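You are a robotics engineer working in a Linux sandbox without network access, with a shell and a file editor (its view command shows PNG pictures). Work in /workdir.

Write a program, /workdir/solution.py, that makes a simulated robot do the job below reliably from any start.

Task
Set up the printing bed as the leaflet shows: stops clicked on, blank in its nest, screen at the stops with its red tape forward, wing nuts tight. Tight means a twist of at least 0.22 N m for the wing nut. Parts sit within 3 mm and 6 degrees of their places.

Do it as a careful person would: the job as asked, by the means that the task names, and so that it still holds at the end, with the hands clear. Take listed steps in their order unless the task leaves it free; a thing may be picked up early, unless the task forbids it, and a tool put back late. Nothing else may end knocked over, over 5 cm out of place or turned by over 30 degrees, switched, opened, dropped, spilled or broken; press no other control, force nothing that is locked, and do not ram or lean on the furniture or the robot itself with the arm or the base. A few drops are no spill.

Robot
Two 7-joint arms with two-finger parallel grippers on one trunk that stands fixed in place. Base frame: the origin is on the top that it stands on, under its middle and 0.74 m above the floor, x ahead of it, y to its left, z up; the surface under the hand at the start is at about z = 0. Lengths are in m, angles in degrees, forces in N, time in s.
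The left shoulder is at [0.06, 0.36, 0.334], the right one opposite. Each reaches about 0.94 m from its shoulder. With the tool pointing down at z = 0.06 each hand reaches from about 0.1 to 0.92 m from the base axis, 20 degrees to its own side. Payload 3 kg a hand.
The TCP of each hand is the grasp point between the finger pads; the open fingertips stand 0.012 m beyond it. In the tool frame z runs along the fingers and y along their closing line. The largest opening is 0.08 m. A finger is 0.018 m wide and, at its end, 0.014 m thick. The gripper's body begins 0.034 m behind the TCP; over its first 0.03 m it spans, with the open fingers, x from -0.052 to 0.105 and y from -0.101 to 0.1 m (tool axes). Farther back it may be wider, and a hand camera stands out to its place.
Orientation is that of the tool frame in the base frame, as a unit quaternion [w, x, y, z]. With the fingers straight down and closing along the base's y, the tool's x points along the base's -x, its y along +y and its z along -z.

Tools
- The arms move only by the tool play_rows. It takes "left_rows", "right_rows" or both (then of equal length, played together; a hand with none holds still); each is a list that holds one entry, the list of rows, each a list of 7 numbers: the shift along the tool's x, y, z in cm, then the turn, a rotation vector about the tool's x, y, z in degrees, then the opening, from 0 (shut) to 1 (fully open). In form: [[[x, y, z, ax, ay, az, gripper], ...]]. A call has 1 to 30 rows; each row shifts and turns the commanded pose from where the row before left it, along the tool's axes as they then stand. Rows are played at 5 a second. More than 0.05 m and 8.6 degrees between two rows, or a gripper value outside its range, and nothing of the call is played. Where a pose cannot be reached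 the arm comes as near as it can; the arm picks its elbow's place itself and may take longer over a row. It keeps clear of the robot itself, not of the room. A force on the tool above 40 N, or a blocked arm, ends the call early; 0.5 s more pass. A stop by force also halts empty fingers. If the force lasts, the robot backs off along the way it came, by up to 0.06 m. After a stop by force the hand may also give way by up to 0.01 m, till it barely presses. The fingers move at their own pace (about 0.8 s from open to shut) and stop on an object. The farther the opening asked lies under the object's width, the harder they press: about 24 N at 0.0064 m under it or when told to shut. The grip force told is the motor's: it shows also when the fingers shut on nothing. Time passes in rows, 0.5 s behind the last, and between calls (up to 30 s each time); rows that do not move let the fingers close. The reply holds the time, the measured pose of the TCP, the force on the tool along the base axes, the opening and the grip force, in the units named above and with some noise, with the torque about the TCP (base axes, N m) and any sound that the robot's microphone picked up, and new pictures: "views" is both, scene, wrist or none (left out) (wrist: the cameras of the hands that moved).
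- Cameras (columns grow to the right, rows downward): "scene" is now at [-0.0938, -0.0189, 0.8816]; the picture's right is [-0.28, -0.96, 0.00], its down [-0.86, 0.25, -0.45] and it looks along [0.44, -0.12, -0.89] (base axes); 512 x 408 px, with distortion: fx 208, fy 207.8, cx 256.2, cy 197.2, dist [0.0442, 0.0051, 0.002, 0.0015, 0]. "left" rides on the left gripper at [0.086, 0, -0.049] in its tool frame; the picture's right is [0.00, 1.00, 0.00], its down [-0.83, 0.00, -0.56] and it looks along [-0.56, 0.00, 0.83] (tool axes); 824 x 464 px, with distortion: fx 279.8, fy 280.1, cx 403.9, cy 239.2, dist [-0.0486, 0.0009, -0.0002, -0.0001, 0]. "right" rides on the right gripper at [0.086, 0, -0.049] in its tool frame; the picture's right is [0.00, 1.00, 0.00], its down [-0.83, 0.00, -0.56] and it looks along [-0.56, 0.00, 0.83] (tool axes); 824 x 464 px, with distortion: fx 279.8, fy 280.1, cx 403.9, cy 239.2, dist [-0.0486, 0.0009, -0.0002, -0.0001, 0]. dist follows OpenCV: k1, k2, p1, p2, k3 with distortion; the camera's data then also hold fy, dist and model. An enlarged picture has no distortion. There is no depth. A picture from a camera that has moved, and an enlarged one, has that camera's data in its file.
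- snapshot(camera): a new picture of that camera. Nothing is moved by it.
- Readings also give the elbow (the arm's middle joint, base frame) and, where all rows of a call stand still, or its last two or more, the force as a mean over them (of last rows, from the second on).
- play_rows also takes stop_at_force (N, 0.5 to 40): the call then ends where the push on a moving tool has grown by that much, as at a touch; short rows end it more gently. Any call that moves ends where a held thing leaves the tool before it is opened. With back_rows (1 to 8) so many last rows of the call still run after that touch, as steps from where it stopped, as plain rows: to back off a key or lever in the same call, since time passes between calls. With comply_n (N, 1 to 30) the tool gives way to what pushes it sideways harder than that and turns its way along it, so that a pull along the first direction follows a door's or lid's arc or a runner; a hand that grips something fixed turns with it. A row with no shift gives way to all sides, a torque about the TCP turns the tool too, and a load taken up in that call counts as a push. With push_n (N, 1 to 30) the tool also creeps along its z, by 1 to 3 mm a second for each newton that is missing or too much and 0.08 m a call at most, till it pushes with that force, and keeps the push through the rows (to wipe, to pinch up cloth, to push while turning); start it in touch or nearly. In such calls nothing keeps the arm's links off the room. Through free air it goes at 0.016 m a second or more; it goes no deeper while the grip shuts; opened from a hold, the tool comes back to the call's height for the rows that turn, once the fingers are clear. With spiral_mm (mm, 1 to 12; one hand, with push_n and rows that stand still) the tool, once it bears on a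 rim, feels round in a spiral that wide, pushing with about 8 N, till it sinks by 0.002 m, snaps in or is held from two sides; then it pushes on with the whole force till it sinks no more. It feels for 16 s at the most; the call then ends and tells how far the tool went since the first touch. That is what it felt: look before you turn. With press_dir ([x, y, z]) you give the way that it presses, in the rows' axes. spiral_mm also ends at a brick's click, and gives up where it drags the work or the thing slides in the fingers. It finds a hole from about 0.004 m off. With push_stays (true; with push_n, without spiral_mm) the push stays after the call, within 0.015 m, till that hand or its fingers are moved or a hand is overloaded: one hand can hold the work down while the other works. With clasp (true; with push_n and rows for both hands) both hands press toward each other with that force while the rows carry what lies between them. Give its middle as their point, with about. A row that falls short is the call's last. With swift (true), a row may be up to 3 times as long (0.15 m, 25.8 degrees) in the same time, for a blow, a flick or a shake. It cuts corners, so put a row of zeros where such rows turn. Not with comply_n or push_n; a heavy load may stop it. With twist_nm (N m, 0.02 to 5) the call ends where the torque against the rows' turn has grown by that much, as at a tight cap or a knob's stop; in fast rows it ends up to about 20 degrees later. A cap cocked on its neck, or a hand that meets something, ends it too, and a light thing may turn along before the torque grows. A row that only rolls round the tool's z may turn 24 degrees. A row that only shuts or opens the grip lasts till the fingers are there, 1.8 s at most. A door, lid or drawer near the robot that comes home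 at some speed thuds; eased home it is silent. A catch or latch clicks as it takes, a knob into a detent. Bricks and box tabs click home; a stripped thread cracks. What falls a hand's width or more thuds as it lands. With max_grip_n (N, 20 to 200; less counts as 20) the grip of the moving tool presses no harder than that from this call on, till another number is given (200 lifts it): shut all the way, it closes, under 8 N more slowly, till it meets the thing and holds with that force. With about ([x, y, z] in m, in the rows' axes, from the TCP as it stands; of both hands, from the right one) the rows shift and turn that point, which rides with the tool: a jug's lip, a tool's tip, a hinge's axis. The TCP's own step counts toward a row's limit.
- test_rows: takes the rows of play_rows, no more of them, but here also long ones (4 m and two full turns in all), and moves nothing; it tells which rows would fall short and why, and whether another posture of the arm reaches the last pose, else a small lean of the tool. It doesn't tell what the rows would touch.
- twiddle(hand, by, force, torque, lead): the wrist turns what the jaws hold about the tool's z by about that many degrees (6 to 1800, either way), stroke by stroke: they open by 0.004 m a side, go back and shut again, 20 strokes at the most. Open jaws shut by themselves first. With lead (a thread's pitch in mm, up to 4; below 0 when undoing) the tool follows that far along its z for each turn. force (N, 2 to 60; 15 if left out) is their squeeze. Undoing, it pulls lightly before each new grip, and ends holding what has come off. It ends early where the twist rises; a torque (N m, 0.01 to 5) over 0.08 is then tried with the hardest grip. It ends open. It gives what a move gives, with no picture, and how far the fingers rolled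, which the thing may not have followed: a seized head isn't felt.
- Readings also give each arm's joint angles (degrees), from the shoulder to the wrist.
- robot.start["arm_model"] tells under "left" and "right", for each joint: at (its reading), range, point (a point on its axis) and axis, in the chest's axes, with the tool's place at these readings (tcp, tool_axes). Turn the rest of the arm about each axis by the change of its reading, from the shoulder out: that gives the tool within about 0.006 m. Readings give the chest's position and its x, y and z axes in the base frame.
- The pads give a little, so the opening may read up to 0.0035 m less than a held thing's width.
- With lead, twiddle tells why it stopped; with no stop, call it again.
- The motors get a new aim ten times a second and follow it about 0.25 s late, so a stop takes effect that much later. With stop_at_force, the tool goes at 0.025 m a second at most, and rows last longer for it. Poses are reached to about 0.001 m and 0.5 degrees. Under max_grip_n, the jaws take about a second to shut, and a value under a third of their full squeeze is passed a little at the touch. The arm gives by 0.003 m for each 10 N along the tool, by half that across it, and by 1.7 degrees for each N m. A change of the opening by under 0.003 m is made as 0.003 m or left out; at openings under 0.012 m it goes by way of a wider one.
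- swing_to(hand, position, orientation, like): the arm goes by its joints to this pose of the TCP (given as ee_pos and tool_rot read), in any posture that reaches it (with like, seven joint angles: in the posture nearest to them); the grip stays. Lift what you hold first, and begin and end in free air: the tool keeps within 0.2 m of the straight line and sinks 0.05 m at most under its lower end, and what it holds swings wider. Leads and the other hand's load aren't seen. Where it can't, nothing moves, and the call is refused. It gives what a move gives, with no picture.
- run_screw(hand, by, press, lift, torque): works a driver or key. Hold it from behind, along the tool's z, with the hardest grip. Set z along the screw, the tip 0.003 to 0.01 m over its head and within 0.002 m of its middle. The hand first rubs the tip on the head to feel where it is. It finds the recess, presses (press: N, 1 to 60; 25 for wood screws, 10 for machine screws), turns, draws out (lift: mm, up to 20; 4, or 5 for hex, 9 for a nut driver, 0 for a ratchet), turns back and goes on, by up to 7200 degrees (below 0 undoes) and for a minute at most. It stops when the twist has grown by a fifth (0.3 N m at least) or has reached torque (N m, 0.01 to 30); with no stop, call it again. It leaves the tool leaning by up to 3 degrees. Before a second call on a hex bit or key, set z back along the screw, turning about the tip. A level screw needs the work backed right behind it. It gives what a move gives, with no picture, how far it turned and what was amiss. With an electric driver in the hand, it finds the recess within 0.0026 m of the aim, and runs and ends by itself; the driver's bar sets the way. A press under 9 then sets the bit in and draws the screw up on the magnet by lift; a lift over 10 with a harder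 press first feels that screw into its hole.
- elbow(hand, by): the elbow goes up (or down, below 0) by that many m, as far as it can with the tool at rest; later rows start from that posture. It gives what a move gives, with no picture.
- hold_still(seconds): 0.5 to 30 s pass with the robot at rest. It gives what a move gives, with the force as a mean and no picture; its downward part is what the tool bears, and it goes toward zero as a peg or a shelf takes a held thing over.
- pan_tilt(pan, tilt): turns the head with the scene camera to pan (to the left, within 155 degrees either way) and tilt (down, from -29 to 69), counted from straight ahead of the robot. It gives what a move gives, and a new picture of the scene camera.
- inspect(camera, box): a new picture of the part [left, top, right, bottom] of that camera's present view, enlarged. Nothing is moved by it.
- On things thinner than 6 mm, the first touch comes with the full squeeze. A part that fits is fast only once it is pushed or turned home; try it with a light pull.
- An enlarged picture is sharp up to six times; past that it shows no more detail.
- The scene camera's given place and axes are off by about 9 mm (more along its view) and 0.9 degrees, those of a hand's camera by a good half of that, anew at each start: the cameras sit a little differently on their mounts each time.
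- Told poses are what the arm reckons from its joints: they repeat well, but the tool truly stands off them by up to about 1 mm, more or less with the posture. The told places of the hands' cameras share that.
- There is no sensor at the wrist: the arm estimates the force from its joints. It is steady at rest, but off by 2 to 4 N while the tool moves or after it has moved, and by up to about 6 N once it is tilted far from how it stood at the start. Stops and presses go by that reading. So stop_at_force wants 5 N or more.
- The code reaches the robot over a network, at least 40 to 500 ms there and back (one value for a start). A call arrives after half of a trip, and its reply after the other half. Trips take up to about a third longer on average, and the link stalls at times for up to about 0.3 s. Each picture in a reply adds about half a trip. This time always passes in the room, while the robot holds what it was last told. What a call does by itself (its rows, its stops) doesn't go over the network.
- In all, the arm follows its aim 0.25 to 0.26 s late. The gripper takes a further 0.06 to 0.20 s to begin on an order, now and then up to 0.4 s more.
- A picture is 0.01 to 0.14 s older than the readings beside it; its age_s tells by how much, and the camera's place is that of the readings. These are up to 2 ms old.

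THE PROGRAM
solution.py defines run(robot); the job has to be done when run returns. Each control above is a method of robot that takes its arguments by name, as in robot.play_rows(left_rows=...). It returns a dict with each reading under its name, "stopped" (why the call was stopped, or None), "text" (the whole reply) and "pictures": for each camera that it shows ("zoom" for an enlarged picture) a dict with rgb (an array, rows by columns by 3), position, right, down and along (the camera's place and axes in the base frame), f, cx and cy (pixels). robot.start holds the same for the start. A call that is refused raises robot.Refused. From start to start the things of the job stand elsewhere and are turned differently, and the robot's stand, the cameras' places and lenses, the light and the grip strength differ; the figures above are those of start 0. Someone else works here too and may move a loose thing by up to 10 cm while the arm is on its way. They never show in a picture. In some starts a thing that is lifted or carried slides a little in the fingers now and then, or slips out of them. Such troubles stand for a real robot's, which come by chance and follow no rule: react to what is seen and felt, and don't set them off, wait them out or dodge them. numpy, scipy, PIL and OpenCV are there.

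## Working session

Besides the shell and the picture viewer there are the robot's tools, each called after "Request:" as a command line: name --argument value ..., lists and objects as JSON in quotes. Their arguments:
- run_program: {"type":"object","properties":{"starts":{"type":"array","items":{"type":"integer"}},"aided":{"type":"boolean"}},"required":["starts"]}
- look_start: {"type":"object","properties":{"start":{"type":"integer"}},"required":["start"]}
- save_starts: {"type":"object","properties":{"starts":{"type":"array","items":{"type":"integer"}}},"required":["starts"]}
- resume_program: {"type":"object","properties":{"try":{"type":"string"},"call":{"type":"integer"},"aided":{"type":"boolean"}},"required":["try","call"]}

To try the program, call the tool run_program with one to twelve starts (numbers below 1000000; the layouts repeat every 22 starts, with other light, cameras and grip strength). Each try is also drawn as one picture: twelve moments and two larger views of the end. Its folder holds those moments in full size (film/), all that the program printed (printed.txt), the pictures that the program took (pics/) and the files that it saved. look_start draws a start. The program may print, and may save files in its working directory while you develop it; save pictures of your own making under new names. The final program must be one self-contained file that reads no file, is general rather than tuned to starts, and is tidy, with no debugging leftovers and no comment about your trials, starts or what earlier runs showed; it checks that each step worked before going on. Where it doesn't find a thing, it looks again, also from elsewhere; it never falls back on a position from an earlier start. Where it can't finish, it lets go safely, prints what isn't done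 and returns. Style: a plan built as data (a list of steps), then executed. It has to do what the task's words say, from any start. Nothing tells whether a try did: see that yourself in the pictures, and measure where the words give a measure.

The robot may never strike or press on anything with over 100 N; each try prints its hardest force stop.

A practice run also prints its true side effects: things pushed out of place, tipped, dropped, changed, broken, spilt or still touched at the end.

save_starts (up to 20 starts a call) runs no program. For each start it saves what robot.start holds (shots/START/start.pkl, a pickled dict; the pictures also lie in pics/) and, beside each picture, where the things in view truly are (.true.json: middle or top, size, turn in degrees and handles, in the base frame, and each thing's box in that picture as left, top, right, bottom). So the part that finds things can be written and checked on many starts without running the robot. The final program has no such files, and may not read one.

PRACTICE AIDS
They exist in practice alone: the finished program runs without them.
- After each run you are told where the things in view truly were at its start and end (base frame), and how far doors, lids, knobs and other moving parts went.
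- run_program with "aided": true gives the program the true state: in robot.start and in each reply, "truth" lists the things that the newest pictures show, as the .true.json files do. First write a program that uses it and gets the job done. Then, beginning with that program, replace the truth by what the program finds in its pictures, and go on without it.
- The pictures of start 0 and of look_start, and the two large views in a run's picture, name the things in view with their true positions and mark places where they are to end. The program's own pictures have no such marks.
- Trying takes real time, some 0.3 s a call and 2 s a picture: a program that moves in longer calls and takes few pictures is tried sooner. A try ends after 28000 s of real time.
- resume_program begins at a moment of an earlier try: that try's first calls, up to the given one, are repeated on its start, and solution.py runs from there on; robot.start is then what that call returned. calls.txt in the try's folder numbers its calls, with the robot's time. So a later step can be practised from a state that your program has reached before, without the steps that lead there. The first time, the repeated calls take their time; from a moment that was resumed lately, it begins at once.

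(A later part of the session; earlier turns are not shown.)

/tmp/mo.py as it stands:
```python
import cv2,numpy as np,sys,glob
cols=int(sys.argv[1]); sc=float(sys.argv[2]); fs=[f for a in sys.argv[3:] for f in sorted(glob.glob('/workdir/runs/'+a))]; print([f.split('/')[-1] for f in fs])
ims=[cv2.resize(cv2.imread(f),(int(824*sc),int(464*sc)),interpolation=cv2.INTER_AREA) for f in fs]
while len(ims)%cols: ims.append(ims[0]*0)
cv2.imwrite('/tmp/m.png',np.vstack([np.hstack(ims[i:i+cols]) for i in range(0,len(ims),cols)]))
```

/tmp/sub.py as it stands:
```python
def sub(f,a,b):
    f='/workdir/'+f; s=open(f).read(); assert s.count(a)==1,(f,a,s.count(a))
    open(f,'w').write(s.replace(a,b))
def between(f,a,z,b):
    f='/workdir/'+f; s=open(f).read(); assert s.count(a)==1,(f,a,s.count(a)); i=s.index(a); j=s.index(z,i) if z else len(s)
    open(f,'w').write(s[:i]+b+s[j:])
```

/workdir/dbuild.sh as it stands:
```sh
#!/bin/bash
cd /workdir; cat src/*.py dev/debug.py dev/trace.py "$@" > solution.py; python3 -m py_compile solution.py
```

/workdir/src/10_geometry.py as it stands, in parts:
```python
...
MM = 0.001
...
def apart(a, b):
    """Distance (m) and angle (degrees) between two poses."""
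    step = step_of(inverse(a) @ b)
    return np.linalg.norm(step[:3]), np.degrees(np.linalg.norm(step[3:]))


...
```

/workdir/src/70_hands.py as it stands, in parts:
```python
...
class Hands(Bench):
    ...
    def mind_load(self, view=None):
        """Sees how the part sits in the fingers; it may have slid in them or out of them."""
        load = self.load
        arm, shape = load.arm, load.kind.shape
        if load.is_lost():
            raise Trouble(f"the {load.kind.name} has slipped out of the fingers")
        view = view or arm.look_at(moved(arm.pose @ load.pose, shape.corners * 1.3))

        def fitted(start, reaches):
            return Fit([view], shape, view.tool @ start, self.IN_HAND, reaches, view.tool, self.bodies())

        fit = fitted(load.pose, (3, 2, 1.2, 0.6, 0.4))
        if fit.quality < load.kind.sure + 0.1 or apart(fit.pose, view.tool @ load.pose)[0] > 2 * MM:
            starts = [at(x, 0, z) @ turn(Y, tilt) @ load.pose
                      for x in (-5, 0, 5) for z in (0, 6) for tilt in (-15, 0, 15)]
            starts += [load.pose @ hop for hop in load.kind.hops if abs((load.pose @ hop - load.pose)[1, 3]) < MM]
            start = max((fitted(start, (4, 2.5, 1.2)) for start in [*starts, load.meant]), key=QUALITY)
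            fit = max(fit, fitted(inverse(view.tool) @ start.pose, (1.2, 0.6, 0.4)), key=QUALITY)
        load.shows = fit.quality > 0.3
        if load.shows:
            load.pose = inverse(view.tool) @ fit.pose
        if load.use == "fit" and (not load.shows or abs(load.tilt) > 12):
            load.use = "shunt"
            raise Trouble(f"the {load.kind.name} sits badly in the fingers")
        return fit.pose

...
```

```bash
cd /workdir; sed -n 305,337p runs/039_start67/trace.txt | cut -c1-200; ls runs/039_start67/o*; echo; sed -n 205,260p runs/039_start75/trace.txt | cut -c1-220
```

```text
[ 758.6 #605]  swing left True (305.8,-445.0,156.3 y55.6 p-45) [58 59 16 64 39 40 93] off plan 1.0
[ 760.5 #608]   recognise wing nut/1(286.7,-470.0,0.0 y56.2) q0.54 
[ 760.5 #608]   located wing nut/1(286.7,-470.0,0.0 y56.2) q0.54 [('ng nut', [421, -70, 68], 107, 0), ('ng nut', [288, -470, 8], -34, 90)]
[ 765.4 #610]   located wing nut/1(286.4,-470.1,0.0 y56.9) q0.61 [('ng nut', [421, -70, 68], 107, 0), ('ng nut', [288, -470, 8], -34, 90)]
[ 772.0 #615]   shut 35.1 (289.2,-465.5,15.0 y56.8 p-45) F [-2.4  3.4  0.9]
[ 773.9 #617]   held q0.65 w35.1 [-0.06  0.3  -0.16] [ 0.84 -0.35 -0.46] tilt -0.2
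[ 773.9 #617] PUT DOWN
[ 773.9 #617]  route via [  15  -24    5  135   29   76 -109]
[ 786.3 #618]  swing left True (410.2,136.4,400.0 y-120.0 p27) [  17  -24    4  135   29   76 -109] off plan 1.0
[ 787.9 #619]  swing left True (410.2,136.4,159.7 y-120.0 p27) [  18   -2    8  150   42   42 -128] off plan 2.0
[ 790.6 #624]   held q0.75 w35.1 [ 0.23 -0.15 -0.14] [-0.28  0.19  0.61] tilt -0.0
[ 799.3 #632]  put wing nut/0(401.3,120.9,0.0 y-120.5) q0.00 [('ng nut', [421, -70, 68], 107, 0), ('ng nut', [402, 122, 11], 149, 0)]
[ 799.3 #632]  ways wing nut/0(401.3,120.9,0.0 y-120.5) q0.00 16 {'rfit': np.float64(2.0), 'rshunt': np.float64(11.1), 'lfit': np.float64(1.5), 'lshunt': np.float64(11.8)}
[ 799.3 #632] TAKE left wing nut/0(401.3,120.9,0.0 y-120.5) q0.00 fit tool (401.3,120.9,15.5 y149.5 p0)
[ 802.8 #633]  swing left True (401.3,120.9,155.5 y149.5 p0) [  21   -3   14  153    2   30 -177] off plan 12.0
[ 804.1 #636]   recognise wing nut/0(401.4,121.5,0.0 y-120.7) q0.66 
[ 804.1 #636]   located wing nut/0(401.4,121.5,0.0 y-120.7) q0.67 [('ng nut', [421, -70, 68], 107, 0), ('ng nut', [402, 122, 11], 149, 0)]
[ 808.6 #638]   located wing nut/0(401.6,121.4,0.0 y-120.5) q0.67 [('ng nut', [421, -70, 68], 107, 0), ('ng nut', [402, 122, 11], 149, 0)]
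[ 812.7 #641]   shut 14.1 (401.8,121.3,15.1 y149.6 p0) F [ 2.4  3.3 -0.1]
[ 814.3 #643]   held q0.43 w13.8 [-6.09 -1.31  5.61] [-1.33 -1.97  2.96] tilt -2.3
[ 814.3 #643] PLACE second wing nut
[ 817.5 #644]  swing left True (418.4,-189.0,200.6 y153.4 p-2) [  57   26    0  103   -3   50 -147] off plan 1.0
[ 818.6 #647]   held q0.39 w13.8 [-0.19  0.02  0.08] [ 0.06  0.05 -0.22] tilt -2.3
[ 818.6 #648]   bed q0.59 b0.99 (342.4,-131.2,0.2 y-89.8) [-0.2  -1.57  0.17] [ 0.15 -0.08 -0.12]
[ 821.0 #651]   held q0.38 w13.8 [ 0.75  0.02 -0.4 ] [0.32 0.46 0.13] tilt -1.8
[ 821.0 #651]   bed q0.46 b0.98 (341.9,-131.3,-0.1 y-89.7) [ 0.13 -0.5  -0.05] [ 0.28 -0.21  0.09]
[ 823.3 #654]   held q0.38 w13.8 [-0.45 -0.03  0.27] [-0.13 -0.32 -0.  ] tilt -2.1
[ 823.3 #654]   bed q0.46 b0.98 (341.8,-131.3,-0.1 y-89.6) [-0.03 -0.04 -0.12] [ 0.29 -0.21  0.06]
[ 831.1 #662]   ease blocked [ 0.56  0.68 -3.24] [-0.29  0.15  0.16] F [0.7 3.1 5.7]
[ 831.1 #662]   lower True [ 0.71  0.53 -2.78] [-0.09  0.1   0.03] F [0.7 3.1 5.7] [  57   38    0  102   -3   39 -147]
[ 840.3 #666]  swing left True (420.3,-191.4,225.0 y-30.0 p0) [ 57  25  -1 100   0  55  26] off plan 1.0
[ 841.4 #669]   bed q0.57 b0.97 (341.1,-131.4,-0.3 y-89.8) [ 0.09 -0.71 -0.28] [ 0.12  0.16 -0.14]
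[ 843.1 #671] TROUBLE the wing nut does not show on its stud [('ng bed', [355, -130, 37], -90, 0), (' blank', [343, -130, 24], -90, 0), ('screen', [343, -132, 38], -90, 0), (' strap', [421, -70, 53], 
runs/039_start67/o001_rec90.jpg
runs/039_start67/o002_rec63.jpg
runs/039_start67/o003_rec52.jpg
runs/039_start67/o004_rec89.jpg
runs/039_start67/o005_rec88.jpg
runs/039_start67/o006_rec90.jpg
runs/039_start67/o007_rec63.jpg
runs/039_start67/o008_rec54.jpg
runs/039_start67/o009_rec73.jpg
runs/039_start67/o010_rec87.jpg
runs/039_start67/o011_pick.jpg
runs/039_start67/o012_held.jpg
runs/039_start67/o013_held.jpg
runs/039_start67/o014_rec94.jpg
runs/039_start67/o015_pick.jpg
runs/039_start67/o016_held.jpg
runs/039_start67/o017_rec90.jpg
runs/039_start67/o018_rec0.jpg
runs/039_start67/o019_rec0.jpg
runs/039_start67/o020_rec87.jpg
runs/039_start67/o021_trouble.jpg
runs/039_start67/o022_rec91.jpg
runs/039_start67/o023_pick.jpg
runs/039_start67/o024_held.jpg
runs/039_start67/o025_held.jpg
runs/039_start67/o026_held.jpg
runs/039_start67/o027_rec84.jpg
runs/039_start67/o028_pick.jpg
runs/039_start67/o029_trouble.jpg
runs/039_start67/o030_rec85.jpg
runs/039_start67/o031_rec84.jpg
runs/039_start67/o032_pick.jpg
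runs/039_start67/o033_held.jpg
runs/039_start67/o034_placed.jpg
runs/039_start67/o035_rec71.jpg
runs/039_start67/o036_pick.jpg
runs/039_start67/o037_held.jpg
runs/039_start67/o038_placed.jpg
runs/039_start67/o039_rec87.jpg
runs/039_start67/o040_pick.jpg
runs/039_start67/o041_held.jpg
runs/039_start67/o042_placed.jpg
runs/039_start67/o043_rec74.jpg
runs/039_start67/o044_pick.jpg
runs/039_start67/o045_held.jpg
runs/039_start67/o046_placed.jpg
runs/039_start67/o047_rec48.jpg
runs/039_start67/o048_pick.jpg
runs/039_start67/o049_rec52.jpg
runs/039_start67/o050_pick.jpg
runs/039_start67/o051_held.jpg
runs/039_start67/o052_rec58.jpg
runs/039_start67/o053_pick.jpg
runs/039_start67/o054_trouble.jpg
runs/039_start67/o055_rec16.jpg
runs/039_start67/o056_rec56.jpg
runs/039_start67/o057_rec54.jpg
runs/039_start67/o058_pick.jpg
runs/039_start67/o059_rec66.jpg
runs/039_start67/o060_pick.jpg
runs/039_start67/o061_held.jpg
runs/039_start67/o062_held.jpg
runs/039_start67/o063_held.jpg
runs/039_start67/o064_held.jpg
runs/039_start67/o065_trouble.jpg
runs/039_start67/o066_rec73.jpg
runs/039_start67/o067_rec50.jpg
runs/039_start67/o068_pick.jpg
runs/039_start67/o069_rec57.jpg
runs/039_start67/o070_pick.jpg
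runs/039_start67/o071_held.jpg

[ 488.2 #333] REFUSED swing_to it found no way there; nothing moved
[ 488.2 #333]  swing left False (205.9,-264.1,158.4 y-93.3 p8) [ 67  25   7 113  17  34  -5] off plan 20.0
[ 488.2 #334] REFUSED swing_to it found no way there; nothing moved
[ 488.2 #334]  swing left False (213.1,-263.1,160.1 y-79.3 p8) [ 67  25   7 113  17  34  -5] off plan 10.0
[ 489.9 #336] REFUSED swing_to it found no way there; nothing moved
[ 489.9 #336]  swing left False (205.9,-264.1,158.4 y-93.3 p8) [ 66  26   9 112  12  36 -15] off plan 11.0
[ 491.2 #338] REFUSED swing_to it found no way there; nothing moved
[ 491.2 #338]  swing left False (186.4,-265.7,153.5 y-148.7 p0) [ 58  27  18 112   1  37 -20] off plan 47.0
[ 491.2 #339] REFUSED swing_to it found no way there; nothing moved
[ 491.2 #339]  swing left False (194.4,-265.2,155.5 y-121.0 p5) [ 58  27  18 112   1  37 -20] off plan 26.0
[ 491.2 #340] REFUSED swing_to it found no way there; nothing moved
[ 491.2 #340]  swing left False (199.7,-264.7,156.9 y-107.2 p7) [ 58  27  18 112   1  37 -20] off plan 16.0
[ 493.2 #342] REFUSED swing_to it found no way there; nothing moved
[ 493.2 #342]  swing left False (194.4,-265.2,155.5 y-121.0 p5) [ 54  29  23 110  -5  39 -28] off plan 18.0
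[ 494.6 #344] REFUSED swing_to it found no way there; nothing moved
[ 494.6 #344]  swing left False (186.4,-265.7,153.5 y-148.7 p0) [ 51  30  27 109 -13  42 -36] off plan 31.0
[ 494.6 #345] REFUSED swing_to it found no way there; nothing moved
[ 494.6 #345]  swing left False (189.9,-265.4,154.4 y-134.9 p3) [ 51  30  27 109 -13  42 -36] off plan 20.0
[ 496.4 #347] REFUSED swing_to it found no way there; nothing moved
[ 496.4 #347]  swing left False (186.4,-265.7,153.5 y-148.7 p0) [ 45  33  35 108 -22  46 -44] off plan 28.0
[ 499.5 #351]   recognise wing nut/1(182.1,-267.4,0.0 y29.5) q0.53 
[ 499.5 #351]   located wing nut/1(182.3,-267.3,0.0 y29.6) q0.56 [('ng nut', [184, -267, 8], 120, 90), ('ng nut', [123, -252, 8], -106, 90)]
[ 504.0 #352]    left hand out of reach, approached as far as the arm can: row 3 (row 3: the arm would meet the robot's body; short by 0.025 m and 0.0 degrees)
[ 504.0 #352] TROUBLE the left hand was held up [('ng bed', [401, -149, 37], 173, 0), (' blank', [402, -137, 24], 174, 0), ('screen', [401, -137, 38], 173, 0), (' strap', [333, -208, 53], 174, 0), (' strap', [453, -221, 
[ 504.0 #352] >> first wing nut: the left hand was held up
[ 504.0 #352]  ways wing nut/1(124.0,-251.1,0.0 y161.9) q0.54 87 {'rshunt': np.float64(29.2), 'lshunt': np.float64(20.8)}
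[ 504.0 #352]  ways wing nut/1(182.3,-267.3,0.0 y29.6) q0.56 87 {'lshunt': np.float64(15.7)}
[ 504.0 #352] TAKE left wing nut/1(182.3,-267.3,0.0 y29.6) q0.56 shunt tool (181.9,-268.6,16.4 y-105.4 p29)
[ 512.0 #354]  swing left True (186.4,-252.4,156.4 y-105.4 p29) [ 41  27  36 128   4   5 -38] off plan 0.0
[ 513.4 #357]   recognise wing nut/1(181.8,-267.5,-0.0 y30.6) q0.53 
[ 513.4 #357]   located wing nut/1(181.9,-267.2,0.0 y30.4) q0.56 [('ng nut', [184, -267, 8], 120, 90), ('ng nut', [123, -252, 8], -106, 90)]
[ 520.7 #359]   located wing nut/1(182.3,-267.0,0.0 y30.0) q0.64 [('ng nut', [184, -267, 8], 120, 90), ('ng nut', [123, -252, 8], -106, 90)]
[ 528.4 #364]   shut 29.9 (181.8,-268.2,16.2 y-105.0 p29) F [ 0.8 -3.1  0. ]
[ 530.1 #366]   held q0.33 w29.9 [ 4.08 -0.3  -1.94] [-1.39 -0.81  0.99] tilt -1.0
[ 530.1 #366] PUT DOWN
[ 543.3 #367]  swing left True (401.8,100.5,156.8 y180.0 p28) [  23    9    9  134   15   62 -158] off plan 1.0
[ 546.7 #372]   held q0.52 w29.9 [ 1.68 -1.54 -1.51] [ 0.88 -0.71 -1.52] tilt -1.7
[ 561.2 #381]  put wing nut/1(391.3,100.3,0.0 y-44.2) q0.00 [('ng nut', [388, 103, 7], 41, 90), ('ng nut', [123, -252, 8], -106, 90)]
[ 561.2 #381]  ways wing nut/1(124.0,-251.1,0.0 y161.9) q0.54 87 {'rshunt': np.float64(28.7), 'lshunt': np.float64(24.9)}
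[ 561.2 #381]  ways wing nut/1(391.3,100.3,0.0 y-44.2) q0.00 87 {'rright': np.float64(4.9), 'rshunt': np.float64(11.1), 'lright': np.float64(4.8), 'lshunt': np.float64(11.8)}
[ 561.2 #381] TAKE left wing nut/1(391.3,100.3,0.0 y-44.2) q0.00 right tool (393.2,98.4,16.5 y-44.2 p-38)
[ 571.1 #382]  swing left True (409.1,83.0,156.5 y-44.2 p-38) [ 39  20   1 118  -3  80  -3] off plan 1.0
[ 572.6 #385]   recognise wing nut/2(386.6,102.3,0.0 y-48.2) q0.51 
[ 572.6 #385]   located wing nut/2(386.6,102.3,0.0 y-48.2) q0.51 [('ng nut', [388, 103, 7], 41, 90), ('ng nut', [123, -252, 8], -106, 90)]
[ 578.2 #387]   located wing nut/2(386.7,102.5,0.0 y-48.7) q0.60 [('ng nut', [388, 103, 7], 41, 90), ('ng nut', [123, -252, 8], -106, 90)]
[ 586.4 #392]   shut 34.3 (388.7,99.6,15.5 y-48.7 p-38) F [ 0.2 -1.1  1.1]
[ 588.2 #393]   stopped play_rows stopped in row 5 (left hand): the held thing left the tool; the commanded pose is now the measured one
[ 588.2 #393]    heard: thud
[ 588.2 #393] TROUBLE the left hand has lost its hold [('ng bed', [401, -149, 37], 173, 0), (' blank', [402, -137, 24], 174, 0), ('screen', [401, -137, 38], 173, 0), (' strap', [333, -208, 53], 174, 0), (' strap', [453, 
[ 588.2 #393] >> first wing nut: the left hand has lost its hold
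[ 591.7 #397]   recognise wing nut/3(402.9,57.7,0.0 y-64.0) q0.46 
[ 591.7 #397] RETRIEVED False wing nut/1(124.0,-251.1,0.0 y161.9) q0.54 wing nut/3(402.9,57.7,0.0 y-64.0) q0.46 [('ng nut', [404, 58, 7], 26, 90), ('ng nut', [123, -252, 8], -106, 90)]
[ 591.7 #397]  ways wing nut/1(124.0,-251.1,0.0 y161.9) q0.54 87 {'rshunt': np.float64(28.7), 'lshunt': np.float64(24.8)}
[ 591.7 #397]  ways wing nut/3(402.9,57.7,0.0 y-64.0) q0.46 87 {'rright': np.float64(6.8), 'rshunt': np.float64(11.2), 'lright': np.float64(6.4), 'lshunt': np.float64(11.3)}
[ 591.7 #397] TAKE left wing nut/3(402.9,57.7,0.0 y-64.0) q0.46 right tool (404.1,55.2,16.5 y-64.0 p-38)
[ 602.4 #398]  swing left True (413.8,35.4,156.5 y-64.0 p-38) [ 48  24  -1 112 -10  81 -13] off plan 1.0
```

```bash
cd /workdir; python3 /tmp/mo.py 3 0.66 '039_start67/o06[0-5]*'
```

```text
['o060_pick.jpg', 'o061_held.jpg', 'o062_held.jpg', 'o063_held.jpg', 'o064_held.jpg', 'o065_trouble.jpg']
```

View /tmp/m.png

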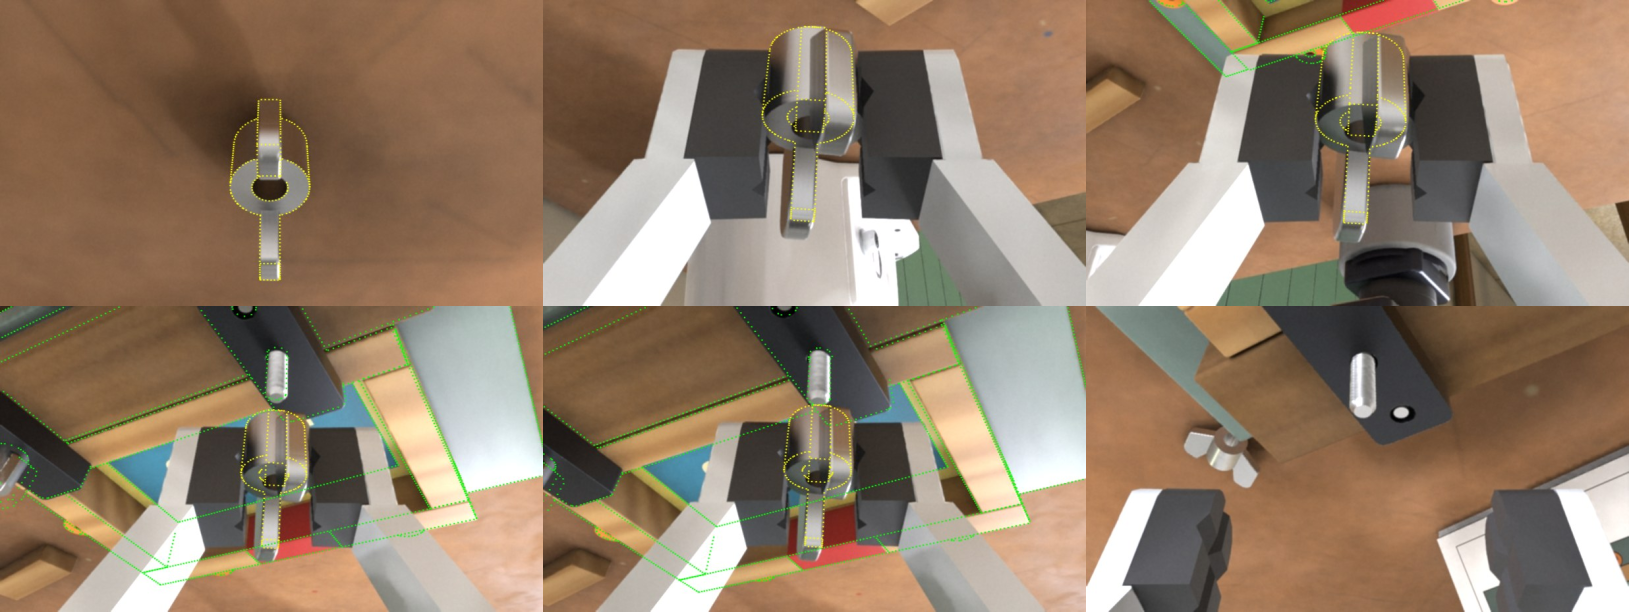

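```bash
cd /workdir; cat > /tmp/e2.py <<'EOF'
import sys; sys.path.insert(0,'/tmp')
from sub import *
sub('src/70_hands.py','''        if load.use == "fit" and (not load.shows or abs(load.tilt) > 12):
''','''        doubtful = apart(load.pose, load.meant)[0] > 5 * MM and fit.quality < load.kind.sure + 0.1
        if load.use == "fit" and (doubtful or not load.shows or abs(load.tilt) > 12):
''')
EOF
python3 /tmp/e2.py; awk 'length>120' src/*.py; ./dbuild.sh; python3 -c "import solution"
```

```text
(no output)
```

Request:
run_program --starts '[77,78,79,80,81,82,83,84,85,86,87,88]' --aided true

```text
start 77: the program ran to its end; ended at 1064 s after 777 calls; force stops 0; side effects: none; picture: runs/041_start77/film.png
truly, at the start (base frame, m): printing bed middle [0.305, -0.071, 0.037], turned 10.0 degrees; sign blank middle [0.214, 0.226, 0.015], turned -111.0 degrees; printing screen middle [0.432, -0.326, 0.01], turned -108.0 degrees; clamp strap middle [0.223, 0.109, 0.005], turned 24.0 degrees; clamp strap middle [0.27, 0.323, 0.005], turned -88.0 degrees; register stop middle [0.453, 0.229, 0.01], turned 178.0 degrees; register stop middle [0.39, 0.303, 0.01], turned 170.0 degrees; wing nut middle [0.285, -0.314, 0.008], turned -172.0 degrees; wing nut middle [0.249, -0.369, 0.008], turned 44.0 degrees; printing leaflet middle [0.665, -0.089, 0.133], turned -93.0 degrees; reflective tape roll middle [0.7, -0.38, 0.013], turned 180.0 degrees; reflective tape roll middle [0.62, -0.45, 0.013], turned 180.0 degrees
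truly, at the end (base frame, m): printing bed middle [0.304, -0.068, 0.037], turned 9.0 degrees; printing screen middle [0.306, -0.079, 0.038], turned 9.0 degrees; clamp strap middle [0.234, -0.013, 0.053], turned 9.0 degrees; clamp strap middle [0.353, 0.006, 0.053], turned 9.0 degrees; register stop middle [0.377, -0.145, 0.031], turned 106.0 degrees; register stop middle [0.202, -0.096, 0.031], turned 127.0 degrees; register stop middle [0.258, -0.163, 0.031], turned 148.0 degrees; wing nut middle [0.234, -0.012, 0.068], turned 150.0 degrees; wing nut middle [0.353, 0.006, 0.068], turned -147.0 degrees
second wing nut: the wing nut lies otherwise than it seemed
END real 1987

start 78: the program ran to its end; ended at 996 s after 801 calls; force stops 0; side effects: none; picture: runs/041_start78/film.png
truly, at the start (base frame, m): printing bed middle [0.358, -0.115, 0.037], turned -1.0 degrees; sign blank middle [0.26, 0.133, 0.015], turned -94.0 degrees; printing screen middle [0.397, -0.466, 0.01], turned -21.0 degrees; clamp strap middle [0.395, 0.181, 0.005], turned 16.0 degrees; clamp strap middle [0.572, 0.155, 0.005], turned 138.0 degrees; register stop middle [0.452, 0.051, 0.01], turned 178.0 degrees; register stop middle [0.26, 0.039, 0.01], turned -151.0 degrees; register stop middle [0.498, 0.228, 0.01], turned -161.0 degrees; wing nut middle [0.249, -0.398, 0.008], turned -10.0 degrees; printing leaflet middle [0.663, -0.144, 0.133], turned -91.0 degrees; wooden block middle [0.26, 0.133, 0.006], turned -94.0 degrees; reflective tape roll middle [0.62, -0.55, 0.013], turned 180.0 degrees; reflective tape roll middle [0.61, -0.67, 0.013], turned 180.0 degrees
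truly, at the end (base frame, m): printing bed middle [0.356, -0.116, 0.037], turned -1.0 degrees; printing screen middle [0.355, -0.127, 0.038], turned -1.0 degrees; clamp strap middle [0.297, -0.048, 0.053], turned -1.0 degrees; clamp strap middle [0.417, -0.051, 0.053], turned -1.0 degrees; register stop middle [0.251, -0.126, 0.031], turned 177.0 degrees; register stop middle [0.414, -0.203, 0.031], turned 144.0 degrees; register stop middle [0.295, -0.201, 0.031], turned 140.0 degrees; wing nut middle [0.297, -0.049, 0.068], turned -165.0 degrees; wing nut middle [0.417, -0.051, 0.068], turned -112.0 degrees
END real 1924

start 79: the program ran to its end; ended at 1332 s after 783 calls; force stops 0; side effects: none; picture: runs/041_start79/film.png
truly, at the start (base frame, m): printing bed middle [0.332, -0.007, 0.037], turned -170.0 degrees; sign blank middle [0.193, 0.215, 0.015], turned -69.0 degrees; printing screen middle [0.481, -0.33, 0.01], turned 95.0 degrees; clamp strap middle [0.401, 0.302, 0.005], turned 26.0 degrees; clamp strap middle [0.346, 0.209, 0.005], turned -174.0 degrees; register stop middle [0.435, 0.171, 0.01], turned -62.0 degrees; register stop middle [0.481, 0.251, 0.01], turned 167.0 degrees; register stop middle [0.255, 0.369, 0.01], turned 149.0 degrees; wing nut middle [0.21, -0.219, 0.008], turned 30.0 degrees; wing nut middle [0.221, -0.292, 0.008], turned 95.0 degrees; printing leaflet middle [0.644, 0.046, 0.133], turned -82.0 degrees; reflective tape roll middle [0.7, -0.38, 0.013], turned -180.0 degrees; reflective tape roll middle [0.62, -0.45, 0.013], turned -180.0 degrees
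truly, at the end (base frame, m): printing bed middle [0.331, -0.008, 0.037], turned -170.0 degrees; printing screen middle [0.33, 0.003, 0.038], turned -170.0 degrees; clamp strap middle [0.284, -0.083, 0.053], turned -170.0 degrees; clamp strap middle [0.402, -0.062, 0.053], turned -170.0 degrees; register stop middle [0.432, 0.022, 0.031], turned -51.0 degrees; register stop middle [0.256, 0.066, 0.031], turned -146.0 degrees; register stop middle [0.375, 0.088, 0.031], turned 101.0 degrees; wing nut middle [0.283, -0.084, 0.068], turned -143.0 degrees; wing nut middle [0.401, -0.063, 0.068], turned -144.0 degrees
END real 2192

start 80: the program ran to its end; ended at 1314 s after 891 calls; force stops 0; side effects: none; picture: runs/041_start80/film.png
truly, at the start (base frame, m): printing bed middle [0.305, -0.08, 0.037], turned -90.0 degrees; sign blank middle [0.21, 0.147, 0.015], turned -118.0 degrees; printing screen middle [0.406, -0.383, 0.01], turned 90.0 degrees; clamp strap middle [0.245, 0.302, 0.005], turned 100.0 degrees; clamp strap middle [0.485, -0.005, 0.005], turned 163.0 degrees; register stop middle [0.327, 0.158, 0.01], turned -162.0 degrees; register stop middle [0.391, 0.116, 0.01], turned -178.0 degrees; register stop middle [0.462, 0.267, 0.01], turned 71.0 degrees; wing nut middle [0.289, -0.372, 0.008], turned -166.0 degrees; wing nut middle [0.269, -0.294, 0.008], turned -42.0 degrees; printing leaflet middle [0.627, -0.122, 0.133], turned -89.0 degrees; reflective tape roll middle [0.57, -0.5, 0.013], turned -180.0 degrees; reflective tape roll middle [0.65, -0.43, 0.013], turned -180.0 degrees; reflective tape roll middle [0.56, -0.62, 0.013], turned -180.0 degrees; reflective tape roll middle [0.67, -0.55, 0.013],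 turned -180.0 degrees; reflective tape roll middle [0.66, -0.67, 0.013], turned 180.0 degrees
truly, at the end (base frame, m): printing bed middle [0.306, -0.08, 0.037], turned -90.0 degrees; printing screen middle [0.294, -0.08, 0.038], turned -90.0 degrees; clamp strap middle [0.372, -0.02, 0.053], turned -90.0 degrees; clamp strap middle [0.372, -0.139, 0.053], turned -90.0 degrees; register stop middle [0.219, -0.14, 0.031], turned -134.0 degrees; register stop middle [0.219, -0.02, 0.031], turned 122.0 degrees; register stop middle [0.293, 0.025, 0.031], turned 130.0 degrees; wing nut middle [0.372, -0.02, 0.068], turned -70.0 degrees; wing nut middle [0.372, -0.14, 0.068], turned 152.0 degrees
second wing nut: the wing nut sits badly in the fingers
second wing nut: the wing nut lies otherwise than it seemed
END real 2232

start 81: the program ran to its end; ended at 1715 s after 1075 calls; force stops 0; side effects: none; picture: runs/041_start81/film.png
truly, at the start (base frame, m): printing bed middle [0.293, -0.158, 0.037], turned -174.0 degrees; sign blank middle [0.239, 0.046, 0.015], turned -56.0 degrees; printing screen middle [0.447, -0.428, 0.01], turned 67.0 degrees; clamp strap middle [0.496, -0.092, 0.005], turned -56.0 degrees; clamp strap middle [0.541, 0.18, 0.005], turned 92.0 degrees; register stop middle [0.357, 0.018, 0.01], turned 161.0 degrees; register stop middle [0.411, 0.106, 0.01], turned 129.0 degrees; register stop middle [0.434, 0.223, 0.01], turned -165.0 degrees; wing nut middle [0.309, -0.317, 0.008], turned -66.0 degrees; wing nut middle [0.235, -0.393, 0.008], turned -15.0 degrees; printing leaflet middle [0.678, -0.186, 0.133], turned -90.0 degrees; reflective tape roll middle [0.62, -0.55, 0.013], turned -180.0 degrees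; reflective tape roll middle [0.7, -0.48, 0.013], turned -180.0 degrees
truly, at the end (base frame, m): printing bed middle [0.294, -0.156, 0.037], turned -174.0 degrees; printing screen middle [0.293, -0.145, 0.038], turned -174.0 degrees; clamp strap middle [0.241, -0.228, 0.053], turned -174.0 degrees; clamp strap middle [0.36, -0.216, 0.053], turned -174.0 degrees; register stop middle [0.397, -0.134, 0.031], turned 135.0 degrees; register stop middle [0.345, -0.064, 0.031], turned 44.0 degrees; register stop middle [0.225, -0.076, 0.031], turned -161.0 degrees; wing nut middle [0.36, -0.216, 0.068], turned -150.0 degrees; wing nut middle [0.241, -0.228, 0.068], turned 145.0 degrees
screen: the right hand has lost its hold
first strap: the left hand has lost its hold
second strap: the strap is not where it was
first wing nut: the left hand was held up
first wing nut: the wing nut lies otherwise than it seemed
first wing nut: the left hand has lost its hold
first wing nut: the wing nut sits badly in the fingers
first wing nut: the wing nut is not where it was
first wing nut: the wing nut sits badly in the fingers
first wing nut: the wing nut is not where it was
first wing nut: the wing nut is not where it was
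second wing nut: the left hand was held up
END real 2852

start 82: the program ran to its end; ended at 1068 s after 809 calls; force stops 0; side effects: none; picture: runs/041_start82/film.png
truly, at the start (base frame, m): printing bed middle [0.325, -0.021, 0.037], turned -172.0 degrees; sign blank middle [0.206, 0.221, 0.015], turned -78.0 degrees; printing screen middle [0.389, -0.316, 0.01], turned -85.0 degrees; clamp strap middle [0.339, 0.25, 0.005], turned -1.0 degrees; clamp strap middle [0.422, 0.28, 0.005], turned -77.0 degrees; register stop middle [0.42, 0.142, 0.01], turned 90.0 degrees; register stop middle [0.427, 0.215, 0.01], turned 62.0 degrees; register stop middle [0.53, 0.311, 0.01], turned 144.0 degrees; wing nut middle [0.126, -0.126, 0.008], turned -30.0 degrees; wing nut middle [0.289, -0.263, 0.008], turned -84.0 degrees; printing leaflet middle [0.613, 0.004, 0.133], turned -85.0 degrees; reflective tape roll middle [0.7, -0.38, 0.013], turned 180.0 degrees; reflective tape roll middle [0.62, -0.45, 0.013], turned 180.0 degrees
truly, at the end (base frame, m): printing bed middle [0.326, -0.021, 0.037], turned -172.0 degrees; printing screen middle [0.325, -0.01, 0.038], turned -172.0 degrees; clamp strap middle [0.277, -0.094, 0.053], turned -173.0 degrees; clamp strap middle [0.395, -0.078, 0.053], turned -173.0 degrees; register stop middle [0.428, 0.005, 0.031], turned 99.0 degrees; register stop middle [0.374, 0.073, 0.031], turned 113.0 degrees; register stop middle [0.255, 0.056, 0.031], turned 1.0 degrees; wing nut middle [0.276, -0.095, 0.068], turned -179.0 degrees; wing nut middle [0.395, -0.078, 0.068], turned -142.0 degrees
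first front stop: the stop is not where it was
END real 2012

start 83: the program ran to its end; ended at 1180 s after 832 calls; force stops 0; side effects: none; picture: runs/041_start83/film.png
truly, at the start (base frame, m): printing bed middle [0.343, -0.088, 0.037], turned 17.0 degrees; sign blank middle [0.245, 0.184, 0.015], turned -98.0 degrees; printing screen middle [0.417, -0.354, 0.01], turned 14.0 degrees; clamp strap middle [0.127, 0.146, 0.005], turned -34.0 degrees; clamp strap middle [0.47, 0.22, 0.005], turned -54.0 degrees; register stop middle [0.252, 0.081, 0.01], turned 53.0 degrees; register stop middle [0.486, 0.155, 0.01], turned 67.0 degrees; register stop middle [0.407, 0.17, 0.01], turned 152.0 degrees; wing nut middle [0.127, -0.175, 0.008], turned -89.0 degrees; wing nut middle [0.255, -0.324, 0.008], turned 142.0 degrees; printing leaflet middle [0.676, -0.066, 0.133], turned -89.0 degrees; reflective tape roll middle [0.7, -0.43, 0.013], turned -180.0 degrees; reflective tape roll middle [0.62, -0.5, 0.013], turned -180.0 degrees; reflective tape roll middle [0.72, -0.55, 0.013], turned -180.0 degrees
truly, at the end (base frame, m): printing bed middle [0.341, -0.088, 0.037], turned 17.0 degrees; printing screen middle [0.344, -0.1, 0.038], turned 17.0 degrees; clamp strap middle [0.38, -0.007, 0.053], turned 17.0 degrees; clamp strap middle [0.264, -0.042, 0.053], turned 17.0 degrees; register stop middle [0.424, -0.153, 0.031], turned -20.0 degrees; register stop middle [0.245, -0.13, 0.031], turned 22.0 degrees; register stop middle [0.309, -0.188, 0.031], turned 175.0 degrees; wing nut middle [0.379, -0.007, 0.068], turned -138.0 degrees; wing nut middle [0.265, -0.042, 0.068], turned -140.0 degrees
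blank: the right hand has lost its hold
blank: the right hand has lost its hold
END real 2095

start 84: the program ran to its end; ended at 1156 s after 834 calls; force stops 0; side effects: none; picture: runs/041_start84/film.png
truly, at the start (base frame, m): printing bed middle [0.397, -0.093, 0.037], turned -93.0 degrees; sign blank middle [0.268, 0.182, 0.015], turned -95.0 degrees; printing screen middle [0.389, -0.431, 0.01], turned -107.0 degrees; clamp strap middle [0.479, 0.246, 0.005], turned 136.0 degrees; clamp strap middle [0.156, 0.165, 0.005], turned -122.0 degrees; register stop middle [0.447, 0.112, 0.01], turned 68.0 degrees; register stop middle [0.362, 0.184, 0.01], turned 170.0 degrees; register stop middle [0.524, 0.314, 0.01], turned 92.0 degrees; wing nut middle [0.353, -0.284, 0.008], turned 60.0 degrees; wing nut middle [0.241, -0.38, 0.008], turned -49.0 degrees; printing leaflet middle [0.671, -0.16, 0.133], turned -92.0 degrees; reflective tape roll middle [0.62, -0.5, 0.013], turned -180.0 degrees; reflective tape roll middle [0.7, -0.43, 0.013], turned -180.0 degrees
truly, at the end (base frame, m): printing bed middle [0.396, -0.092, 0.037], turned -93.0 degrees; printing screen middle [0.383, -0.091, 0.038], turned -93.0 degrees; clamp strap middle [0.465, -0.036, 0.053], turned -93.0 degrees; clamp strap middle [0.459, -0.155, 0.053], turned -94.0 degrees; register stop middle [0.306, -0.148, 0.031], turned 65.0 degrees; register stop middle [0.39, 0.013, 0.031], turned 137.0 degrees; register stop middle [0.313, -0.028, 0.031], turned 50.0 degrees; wing nut middle [0.465, -0.036, 0.068], turned -137.0 degrees; wing nut middle [0.459, -0.156, 0.068], turned -76.0 degrees
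second wing nut: the wing nut sits badly in the fingers
END real 2083

start 85: the program ran to its end; ended at 1652 s after 982 calls; force stops 0; side effects: none; picture: runs/041_start85/film.png
truly, at the start (base frame, m): printing bed middle [0.341, -0.179, 0.037], turned -1.0 degrees; sign blank middle [0.241, 0.158, 0.015], turned -122.0 degrees; printing screen middle [0.419, -0.456, 0.01], turned -175.0 degrees; clamp strap middle [0.535, 0.126, 0.005], turned 77.0 degrees; clamp strap middle [0.453, 0.024, 0.005], turned -100.0 degrees; register stop middle [0.307, -0.036, 0.01], turned -51.0 degrees; register stop middle [0.303, 0.057, 0.01], turned -47.0 degrees; register stop middle [0.427, 0.191, 0.01], turned -51.0 degrees; wing nut middle [0.356, -0.34, 0.008], turned 141.0 degrees; wing nut middle [0.268, -0.53, 0.008], turned 154.0 degrees; printing leaflet middle [0.663, -0.131, 0.133], turned -90.0 degrees; reflective tape roll middle [0.62, -0.55, 0.013], turned -180.0 degrees
truly, at the end (base frame, m): printing bed middle [0.343, -0.176, 0.037], turned -2.0 degrees; printing screen middle [0.343, -0.189, 0.038], turned -2.0 degrees; clamp strap middle [0.286, -0.109, 0.053], turned -1.0 degrees; clamp strap middle [0.405, -0.113, 0.053], turned -2.0 degrees; register stop middle [0.399, -0.265, 0.031], turned -83.0 degrees; register stop middle [0.279, -0.261, 0.031], turned 2.0 degrees; register stop middle [0.238, -0.184, 0.031], turned -100.0 degrees; wing nut middle [0.285, -0.108, 0.068], turned -160.0 degrees; wing nut middle [0.405, -0.113, 0.068], turned -159.0 degrees
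side stop: the stop is not where it was
blank: the right hand has lost its hold
screen: the screen sits badly in the fingers
first wing nut: the right hand has lost its hold
second wing nut: the wing nut lies otherwise than it seemed
END real 2661

start 86: the program ran to its end; ended at 1551 s after 1029 calls; force stops 0; side effects: none; picture: runs/041_start86/film.png
truly, at the start (base frame, m): printing bed middle [0.39, -0.137, 0.037], turned 167.0 degrees; sign blank middle [0.261, 0.079, 0.015], turned -73.0 degrees; printing screen middle [0.494, -0.503, 0.01], turned -90.0 degrees; clamp strap middle [0.419, 0.151, 0.005], turned 19.0 degrees; clamp strap middle [0.562, 0.166, 0.005], turned -129.0 degrees; register stop middle [0.532, 0.025, 0.01], turned -92.0 degrees; register stop middle [0.421, 0.032, 0.01], turned 85.0 degrees; register stop middle [0.376, 0.082, 0.01], turned -165.0 degrees; wing nut middle [0.18, -0.212, 0.008], turned 42.0 degrees; wing nut middle [0.381, -0.464, 0.008], turned 108.0 degrees; printing leaflet middle [0.672, -0.164, 0.133], turned -90.0 degrees; reflective tape roll middle [0.62, -0.55, 0.013], turned -180.0 degrees; reflective tape roll middle [0.7, -0.48, 0.013], turned -180.0 degrees
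truly, at the end (base frame, m): printing bed middle [0.388, -0.137, 0.037], turned 167.0 degrees; printing screen middle [0.392, -0.126, 0.038], turned 167.0 degrees; clamp strap middle [0.315, -0.187, 0.053], turned 167.0 degrees; clamp strap middle [0.431, -0.215, 0.053], turned 167.0 degrees; register stop middle [0.35, -0.038, 0.031], turned -137.0 degrees; register stop middle [0.467, -0.066, 0.031], turned 10.0 degrees; register stop middle [0.493, -0.149, 0.031], turned 148.0 degrees; wing nut middle [0.315, -0.187, 0.068], turned -110.0 degrees; wing nut middle [0.432, -0.215, 0.068], turned -163.0 degrees
first wing nut: the wing nut lies otherwise than it seemed
second wing nut: the wing nut is not where it was
second wing nut: the wing nut is not where it was
second wing nut: the wing nut lies otherwise than it seemed
second wing nut: the right hand has lost its hold
second wing nut: the wing nut sits badly in the fingers
second wing nut: the wing nut is not where it was
second wing nut: the left hand has lost its hold
second wing nut: the wing nut lies otherwise than it seemed
END real 2785

start 87: the program ran to its end; ended at 1134 s after 784 calls; force stops 0; side effects: none; picture: runs/041_start87/film.png
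truly, at the start (base frame, m): printing bed middle [0.391, -0.039, 0.037], turned -9.0 degrees; sign blank middle [0.247, 0.231, 0.015], turned -79.0 degrees; printing screen middle [0.369, -0.383, 0.01], turned 179.0 degrees; clamp strap middle [0.466, 0.399, 0.005], turned -14.0 degrees; clamp strap middle [0.505, 0.142, 0.005], turned -46.0 degrees; register stop middle [0.452, 0.225, 0.01], turned -75.0 degrees; register stop middle [0.434, 0.155, 0.01], turned 147.0 degrees; register stop middle [0.392, 0.31, 0.01], turned 57.0 degrees; wing nut middle [0.256, -0.237, 0.008], turned -74.0 degrees; wing nut middle [0.327, -0.245, 0.008], turned 67.0 degrees; reflective tape roll middle [0.62, -0.45, 0.013], turned -180.0 degrees; printing leaflet middle [0.669, 0.003, 0.133], turned -87.0 degrees; reflective tape roll middle [0.7, -0.38, 0.013], turned -180.0 degrees; reflective tape roll middle [0.61, -0.57, 0.013], turned -180.0 degrees; reflective tape roll middle [0.72, -0.5, 0.013], turned -180.0 degrees; reflective tape roll middle [0.71, -0.62, 0.013], turned 180.0 degrees
truly, at the end (base frame, m): printing bed middle [0.391, -0.038, 0.037], turned -9.0 degrees; printing screen middle [0.389, -0.05, 0.038], turned -9.0 degrees; clamp strap middle [0.341, 0.036, 0.053], turned -9.0 degrees; clamp strap middle [0.46, 0.018, 0.053], turned -10.0 degrees; register stop middle [0.318, -0.114, 0.031], turned -115.0 degrees; register stop middle [0.285, -0.034, 0.031], turned 149.0 degrees; register stop middle [0.436, -0.133, 0.031], turned 66.0 degrees; wing nut middle [0.46, 0.018, 0.068], turned -76.0 degrees; wing nut middle [0.342, 0.036, 0.068], turned -166.0 degrees
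second front stop: the stop is not where it was
END real 2040

start 88: the program ran to its end; ended at 1085 s after 855 calls; force stops 0; side effects: none; picture: runs/041_start88/film.png
truly, at the start (base frame, m): printing bed middle [0.355, -0.13, 0.037], turned -90.0 degrees; sign blank middle [0.248, 0.138, 0.015], turned -63.0 degrees; printing screen middle [0.423, -0.454, 0.01], turned -95.0 degrees; clamp strap middle [0.163, -0.073, 0.005], turned -144.0 degrees; clamp strap middle [0.477, 0.141, 0.005], turned -77.0 degrees; register stop middle [0.221, 0.015, 0.01], turned -12.0 degrees; register stop middle [0.355, 0.099, 0.01], turned 99.0 degrees; register stop middle [0.482, 0.203, 0.01], turned -82.0 degrees; wing nut middle [0.202, -0.206, 0.008], turned -52.0 degrees; wing nut middle [0.298, -0.373, 0.008], turned 17.0 degrees; printing leaflet middle [0.655, -0.19, 0.133], turned -88.0 degrees; reflective tape roll middle [0.62, -0.55, 0.013], turned -180.0 degrees; reflective tape roll middle [0.7, -0.48, 0.013], turned -180.0 degrees
truly, at the end (base frame, m): printing bed middle [0.356, -0.129, 0.037], turned -89.0 degrees; printing screen middle [0.345, -0.13, 0.038], turned -89.0 degrees; clamp strap middle [0.423, -0.188, 0.053], turned -90.0 degrees; clamp strap middle [0.421, -0.069, 0.053], turned -89.0 degrees; register stop middle [0.27, -0.19, 0.031], turned -10.0 degrees; register stop middle [0.269, -0.07, 0.031], turned 76.0 degrees; register stop middle [0.343, -0.025, 0.031], turned -50.0 degrees; wing nut middle [0.422, -0.189, 0.068], turned -99.0 degrees; wing nut middle [0.421, -0.069, 0.068], turned 135.0 degrees
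first front stop: the stop is not where it was
END real 2030
```

```bash
cd /workdir; echo; grep -h 'turn [0-9]* True True\|turn [0-9]* False True' runs/041_start*/trace.txt | sed -e 's/np.float64//g' -e 's/F \[[^]]*\]//' | cut -c16-220
```

```text
 turn 185 True True 185 idle -0.02  [(-0.02, 13.3), (0.09, 13.3), (0.06, 13.3), (-0.03, 13.3), (0.27, 13.3), (0.15, 13.6), (0.22, 13.6), (0.47, 13.9), (0.35, 13.9)]
 turn 183 True True 149 idle -0.0  [(-0.05, 13.3), (0.09, 13.3), (0.13, 13.3), (0.04, 13.3), (0.1, 13.3), (0.17, 13.3), (0.35, 13.3), (0.42, 13.9), (0.49, 13.9)]
 turn 183 True True 169 idle -0.04  [(-0.13, 13.4), (0.01, 13.4), (-0.02, 13.4), (-0.05, 13.4), (0.26, 13.4), (0.1, 13.4), (0.27, 13.7), (0.43, 14.0), (0.62, 14.3)]
 turn 186 True True 119 idle 0.05  [(0.14, 13.4), (0.15, 13.4), (0.2, 13.4), (0.22, 13.4), (0.29, 13.4), (0.23, 13.7), (0.34, 13.7), (0.58, 14.0), (0.73, 14.3)]
 turn 186 True True 149 idle -0.04  [(-0.14, 13.4), (-0.03, 13.4), (-0.04, 13.4), (-0.05, 13.4), (0.07, 13.2), (0.01, 13.3), (0.31, 13.3), (0.34, 13.6), (0.43, 13.8)]
 turn 207 True True 169 idle 0.0  [(0.03, 13.2), (-0.11, 13.1), (-0.18, 13.1), (0.0, 13.2), (0.15, 13.2), (0.13, 13.3), (0.25, 13.4), (0.37, 13.8), (0.5, 14.0)]
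 turn 181 True True 99 idle 0.04  [(0.04, 13.7), (0.05, 13.2), (0.12, 12.9), (0.11, 12.9), (0.29, 13.0), (0.31, 13.0), (0.3, 13.2), (0.45, 13.2), (0.54, 13.4)]
 turn 205 True True 49 idle -0.08  [(-0.1, 14.0), (-0.01, 13.9), (-0.02, 13.3), (0.23, 13.3), (0.33, 13.3), (0.48, 13.3)]
 turn 182 True True 119 idle 0.15  [(0.3, 14.0), (0.12, 13.8), (0.22, 13.3), (0.34, 13.3), (0.29, 13.3), (0.33, 13.3), (0.44, 13.3), (0.47, 13.3), (0.72, 13.6)]
  turn 206 True True 59 idle 0.15  [(0.25, 14.0), (0.11, 13.8), (0.24, 13.3), (0.4, 13.3), (0.41, 13.3), (0.53, 13.6), (0.77, 13.8)]
 turn 181 True True 139 idle 0.04  [(0.15, 13.7), (0.28, 13.7), (0.12, 13.4), (0.06, 12.9), (0.1, 12.9), (0.13, 12.9), (0.27, 12.9), (0.38, 12.9), (0.57, 12.9)]
 turn 182 True True 149 idle 0.06  [(0.18, 14.0), (-0.03, 13.7), (0.15, 13.2), (0.17, 13.2), (0.13, 13.2), (0.38, 13.2), (0.33, 13.2), (0.58, 13.4), (0.56, 13.4)]
 turn 199 True True 159 idle 0.04  [(0.18, 14.2), (0.12, 14.2), (-0.01, 13.9), (0.08, 13.5), (0.19, 13.5), (0.2, 13.5), (0.2, 13.9), (0.48, 13.9), (0.63, 14.2)]
 turn 182 True True 139 idle 0.0  [(-0.07, 13.9), (0.15, 13.5), (0.01, 13.5), (0.08, 13.5), (0.08, 13.5), (0.15, 13.5), (0.32, 13.5), (0.42, 13.9), (0.62, 13.9)]
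 turn 182 True True 139 idle 0.03  [(0.07, 13.2), (0.09, 13.2), (0.16, 13.2), (0.12, 13.2), (0.08, 13.5), (0.42, 13.5), (0.4, 13.5), (0.47, 13.8), (0.68, 14.0)]
 turn 204 True True 99 idle 0.0  [(-0.01, 13.5), (0.05, 13.2), (0.06, 13.2), (0.09, 13.2), (0.14, 13.5), (0.35, 13.5), (0.28, 13.5), (0.48, 13.8), (0.63, 14.0)]
 turn 181 True True 129 idle 0.0  [(0.06, 13.9), (0.14, 13.8), (-0.02, 13.3), (0.1, 13.3), (0.0, 13.3), (0.29, 13.3), (0.18, 13.3), (0.5, 13.3), (0.56, 13.6)]
 turn 182 True True 159 idle 0.03  [(0.05, 13.9), (0.01, 13.8), (0.03, 13.3), (0.15, 13.3), (0.11, 13.3), (0.37, 13.3), (0.25, 13.3), (0.37, 13.4), (0.66, 13.6)]
 turn 181 True True 129 idle -0.04  [(0.09, 13.9), (0.06, 13.9), (0.09, 13.9), (-0.09, 13.2), (-0.1, 13.2), (0.15, 13.2), (0.14, 13.2), (0.34, 13.2), (0.6, 13.2)]
  turn 181 True True 109 idle -0.02  [(-0.07, 13.9), (-0.03, 13.9), (-0.15, 13.2), (0.02, 13.2), (0.09, 13.2), (0.08, 13.2), (0.25, 13.2), (0.41, 13.4), (0.58, 13.4)]
 turn 184 True True 169 idle 0.0  [(-0.07, 13.3), (-0.09, 13.3), (0.03, 13.3), (0.04, 13.3), (0.13, 13.3), (0.05, 13.3), (0.33, 13.6), (0.39, 13.8), (0.54, 13.8)]
 turn 204 True True 99 idle 0.17  [(0.13, 13.8), (0.2, 13.3), (0.26, 13.3), (0.33, 13.3), (0.33, 13.3), (0.41, 13.3), (0.53, 13.6), (0.55, 13.8), (0.68, 13.8)]
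 turn 205 True True 69 idle -0.08  [(-0.16, 13.8), (-0.24, 13.4), (-0.22, 12.9), (0.04, 12.9), (0.08, 12.9), (0.11, 13.1), (0.25, 13.3), (0.54, 13.3)]
 turn 181 True True 99 idle -0.07  [(-0.15, 13.9), (-0.14, 13.9), (-0.14, 13.4), (0.04, 13.3), (0.17, 13.3), (0.08, 13.3), (0.27, 13.3), (0.34, 13.4), (0.36, 13.6)]
```

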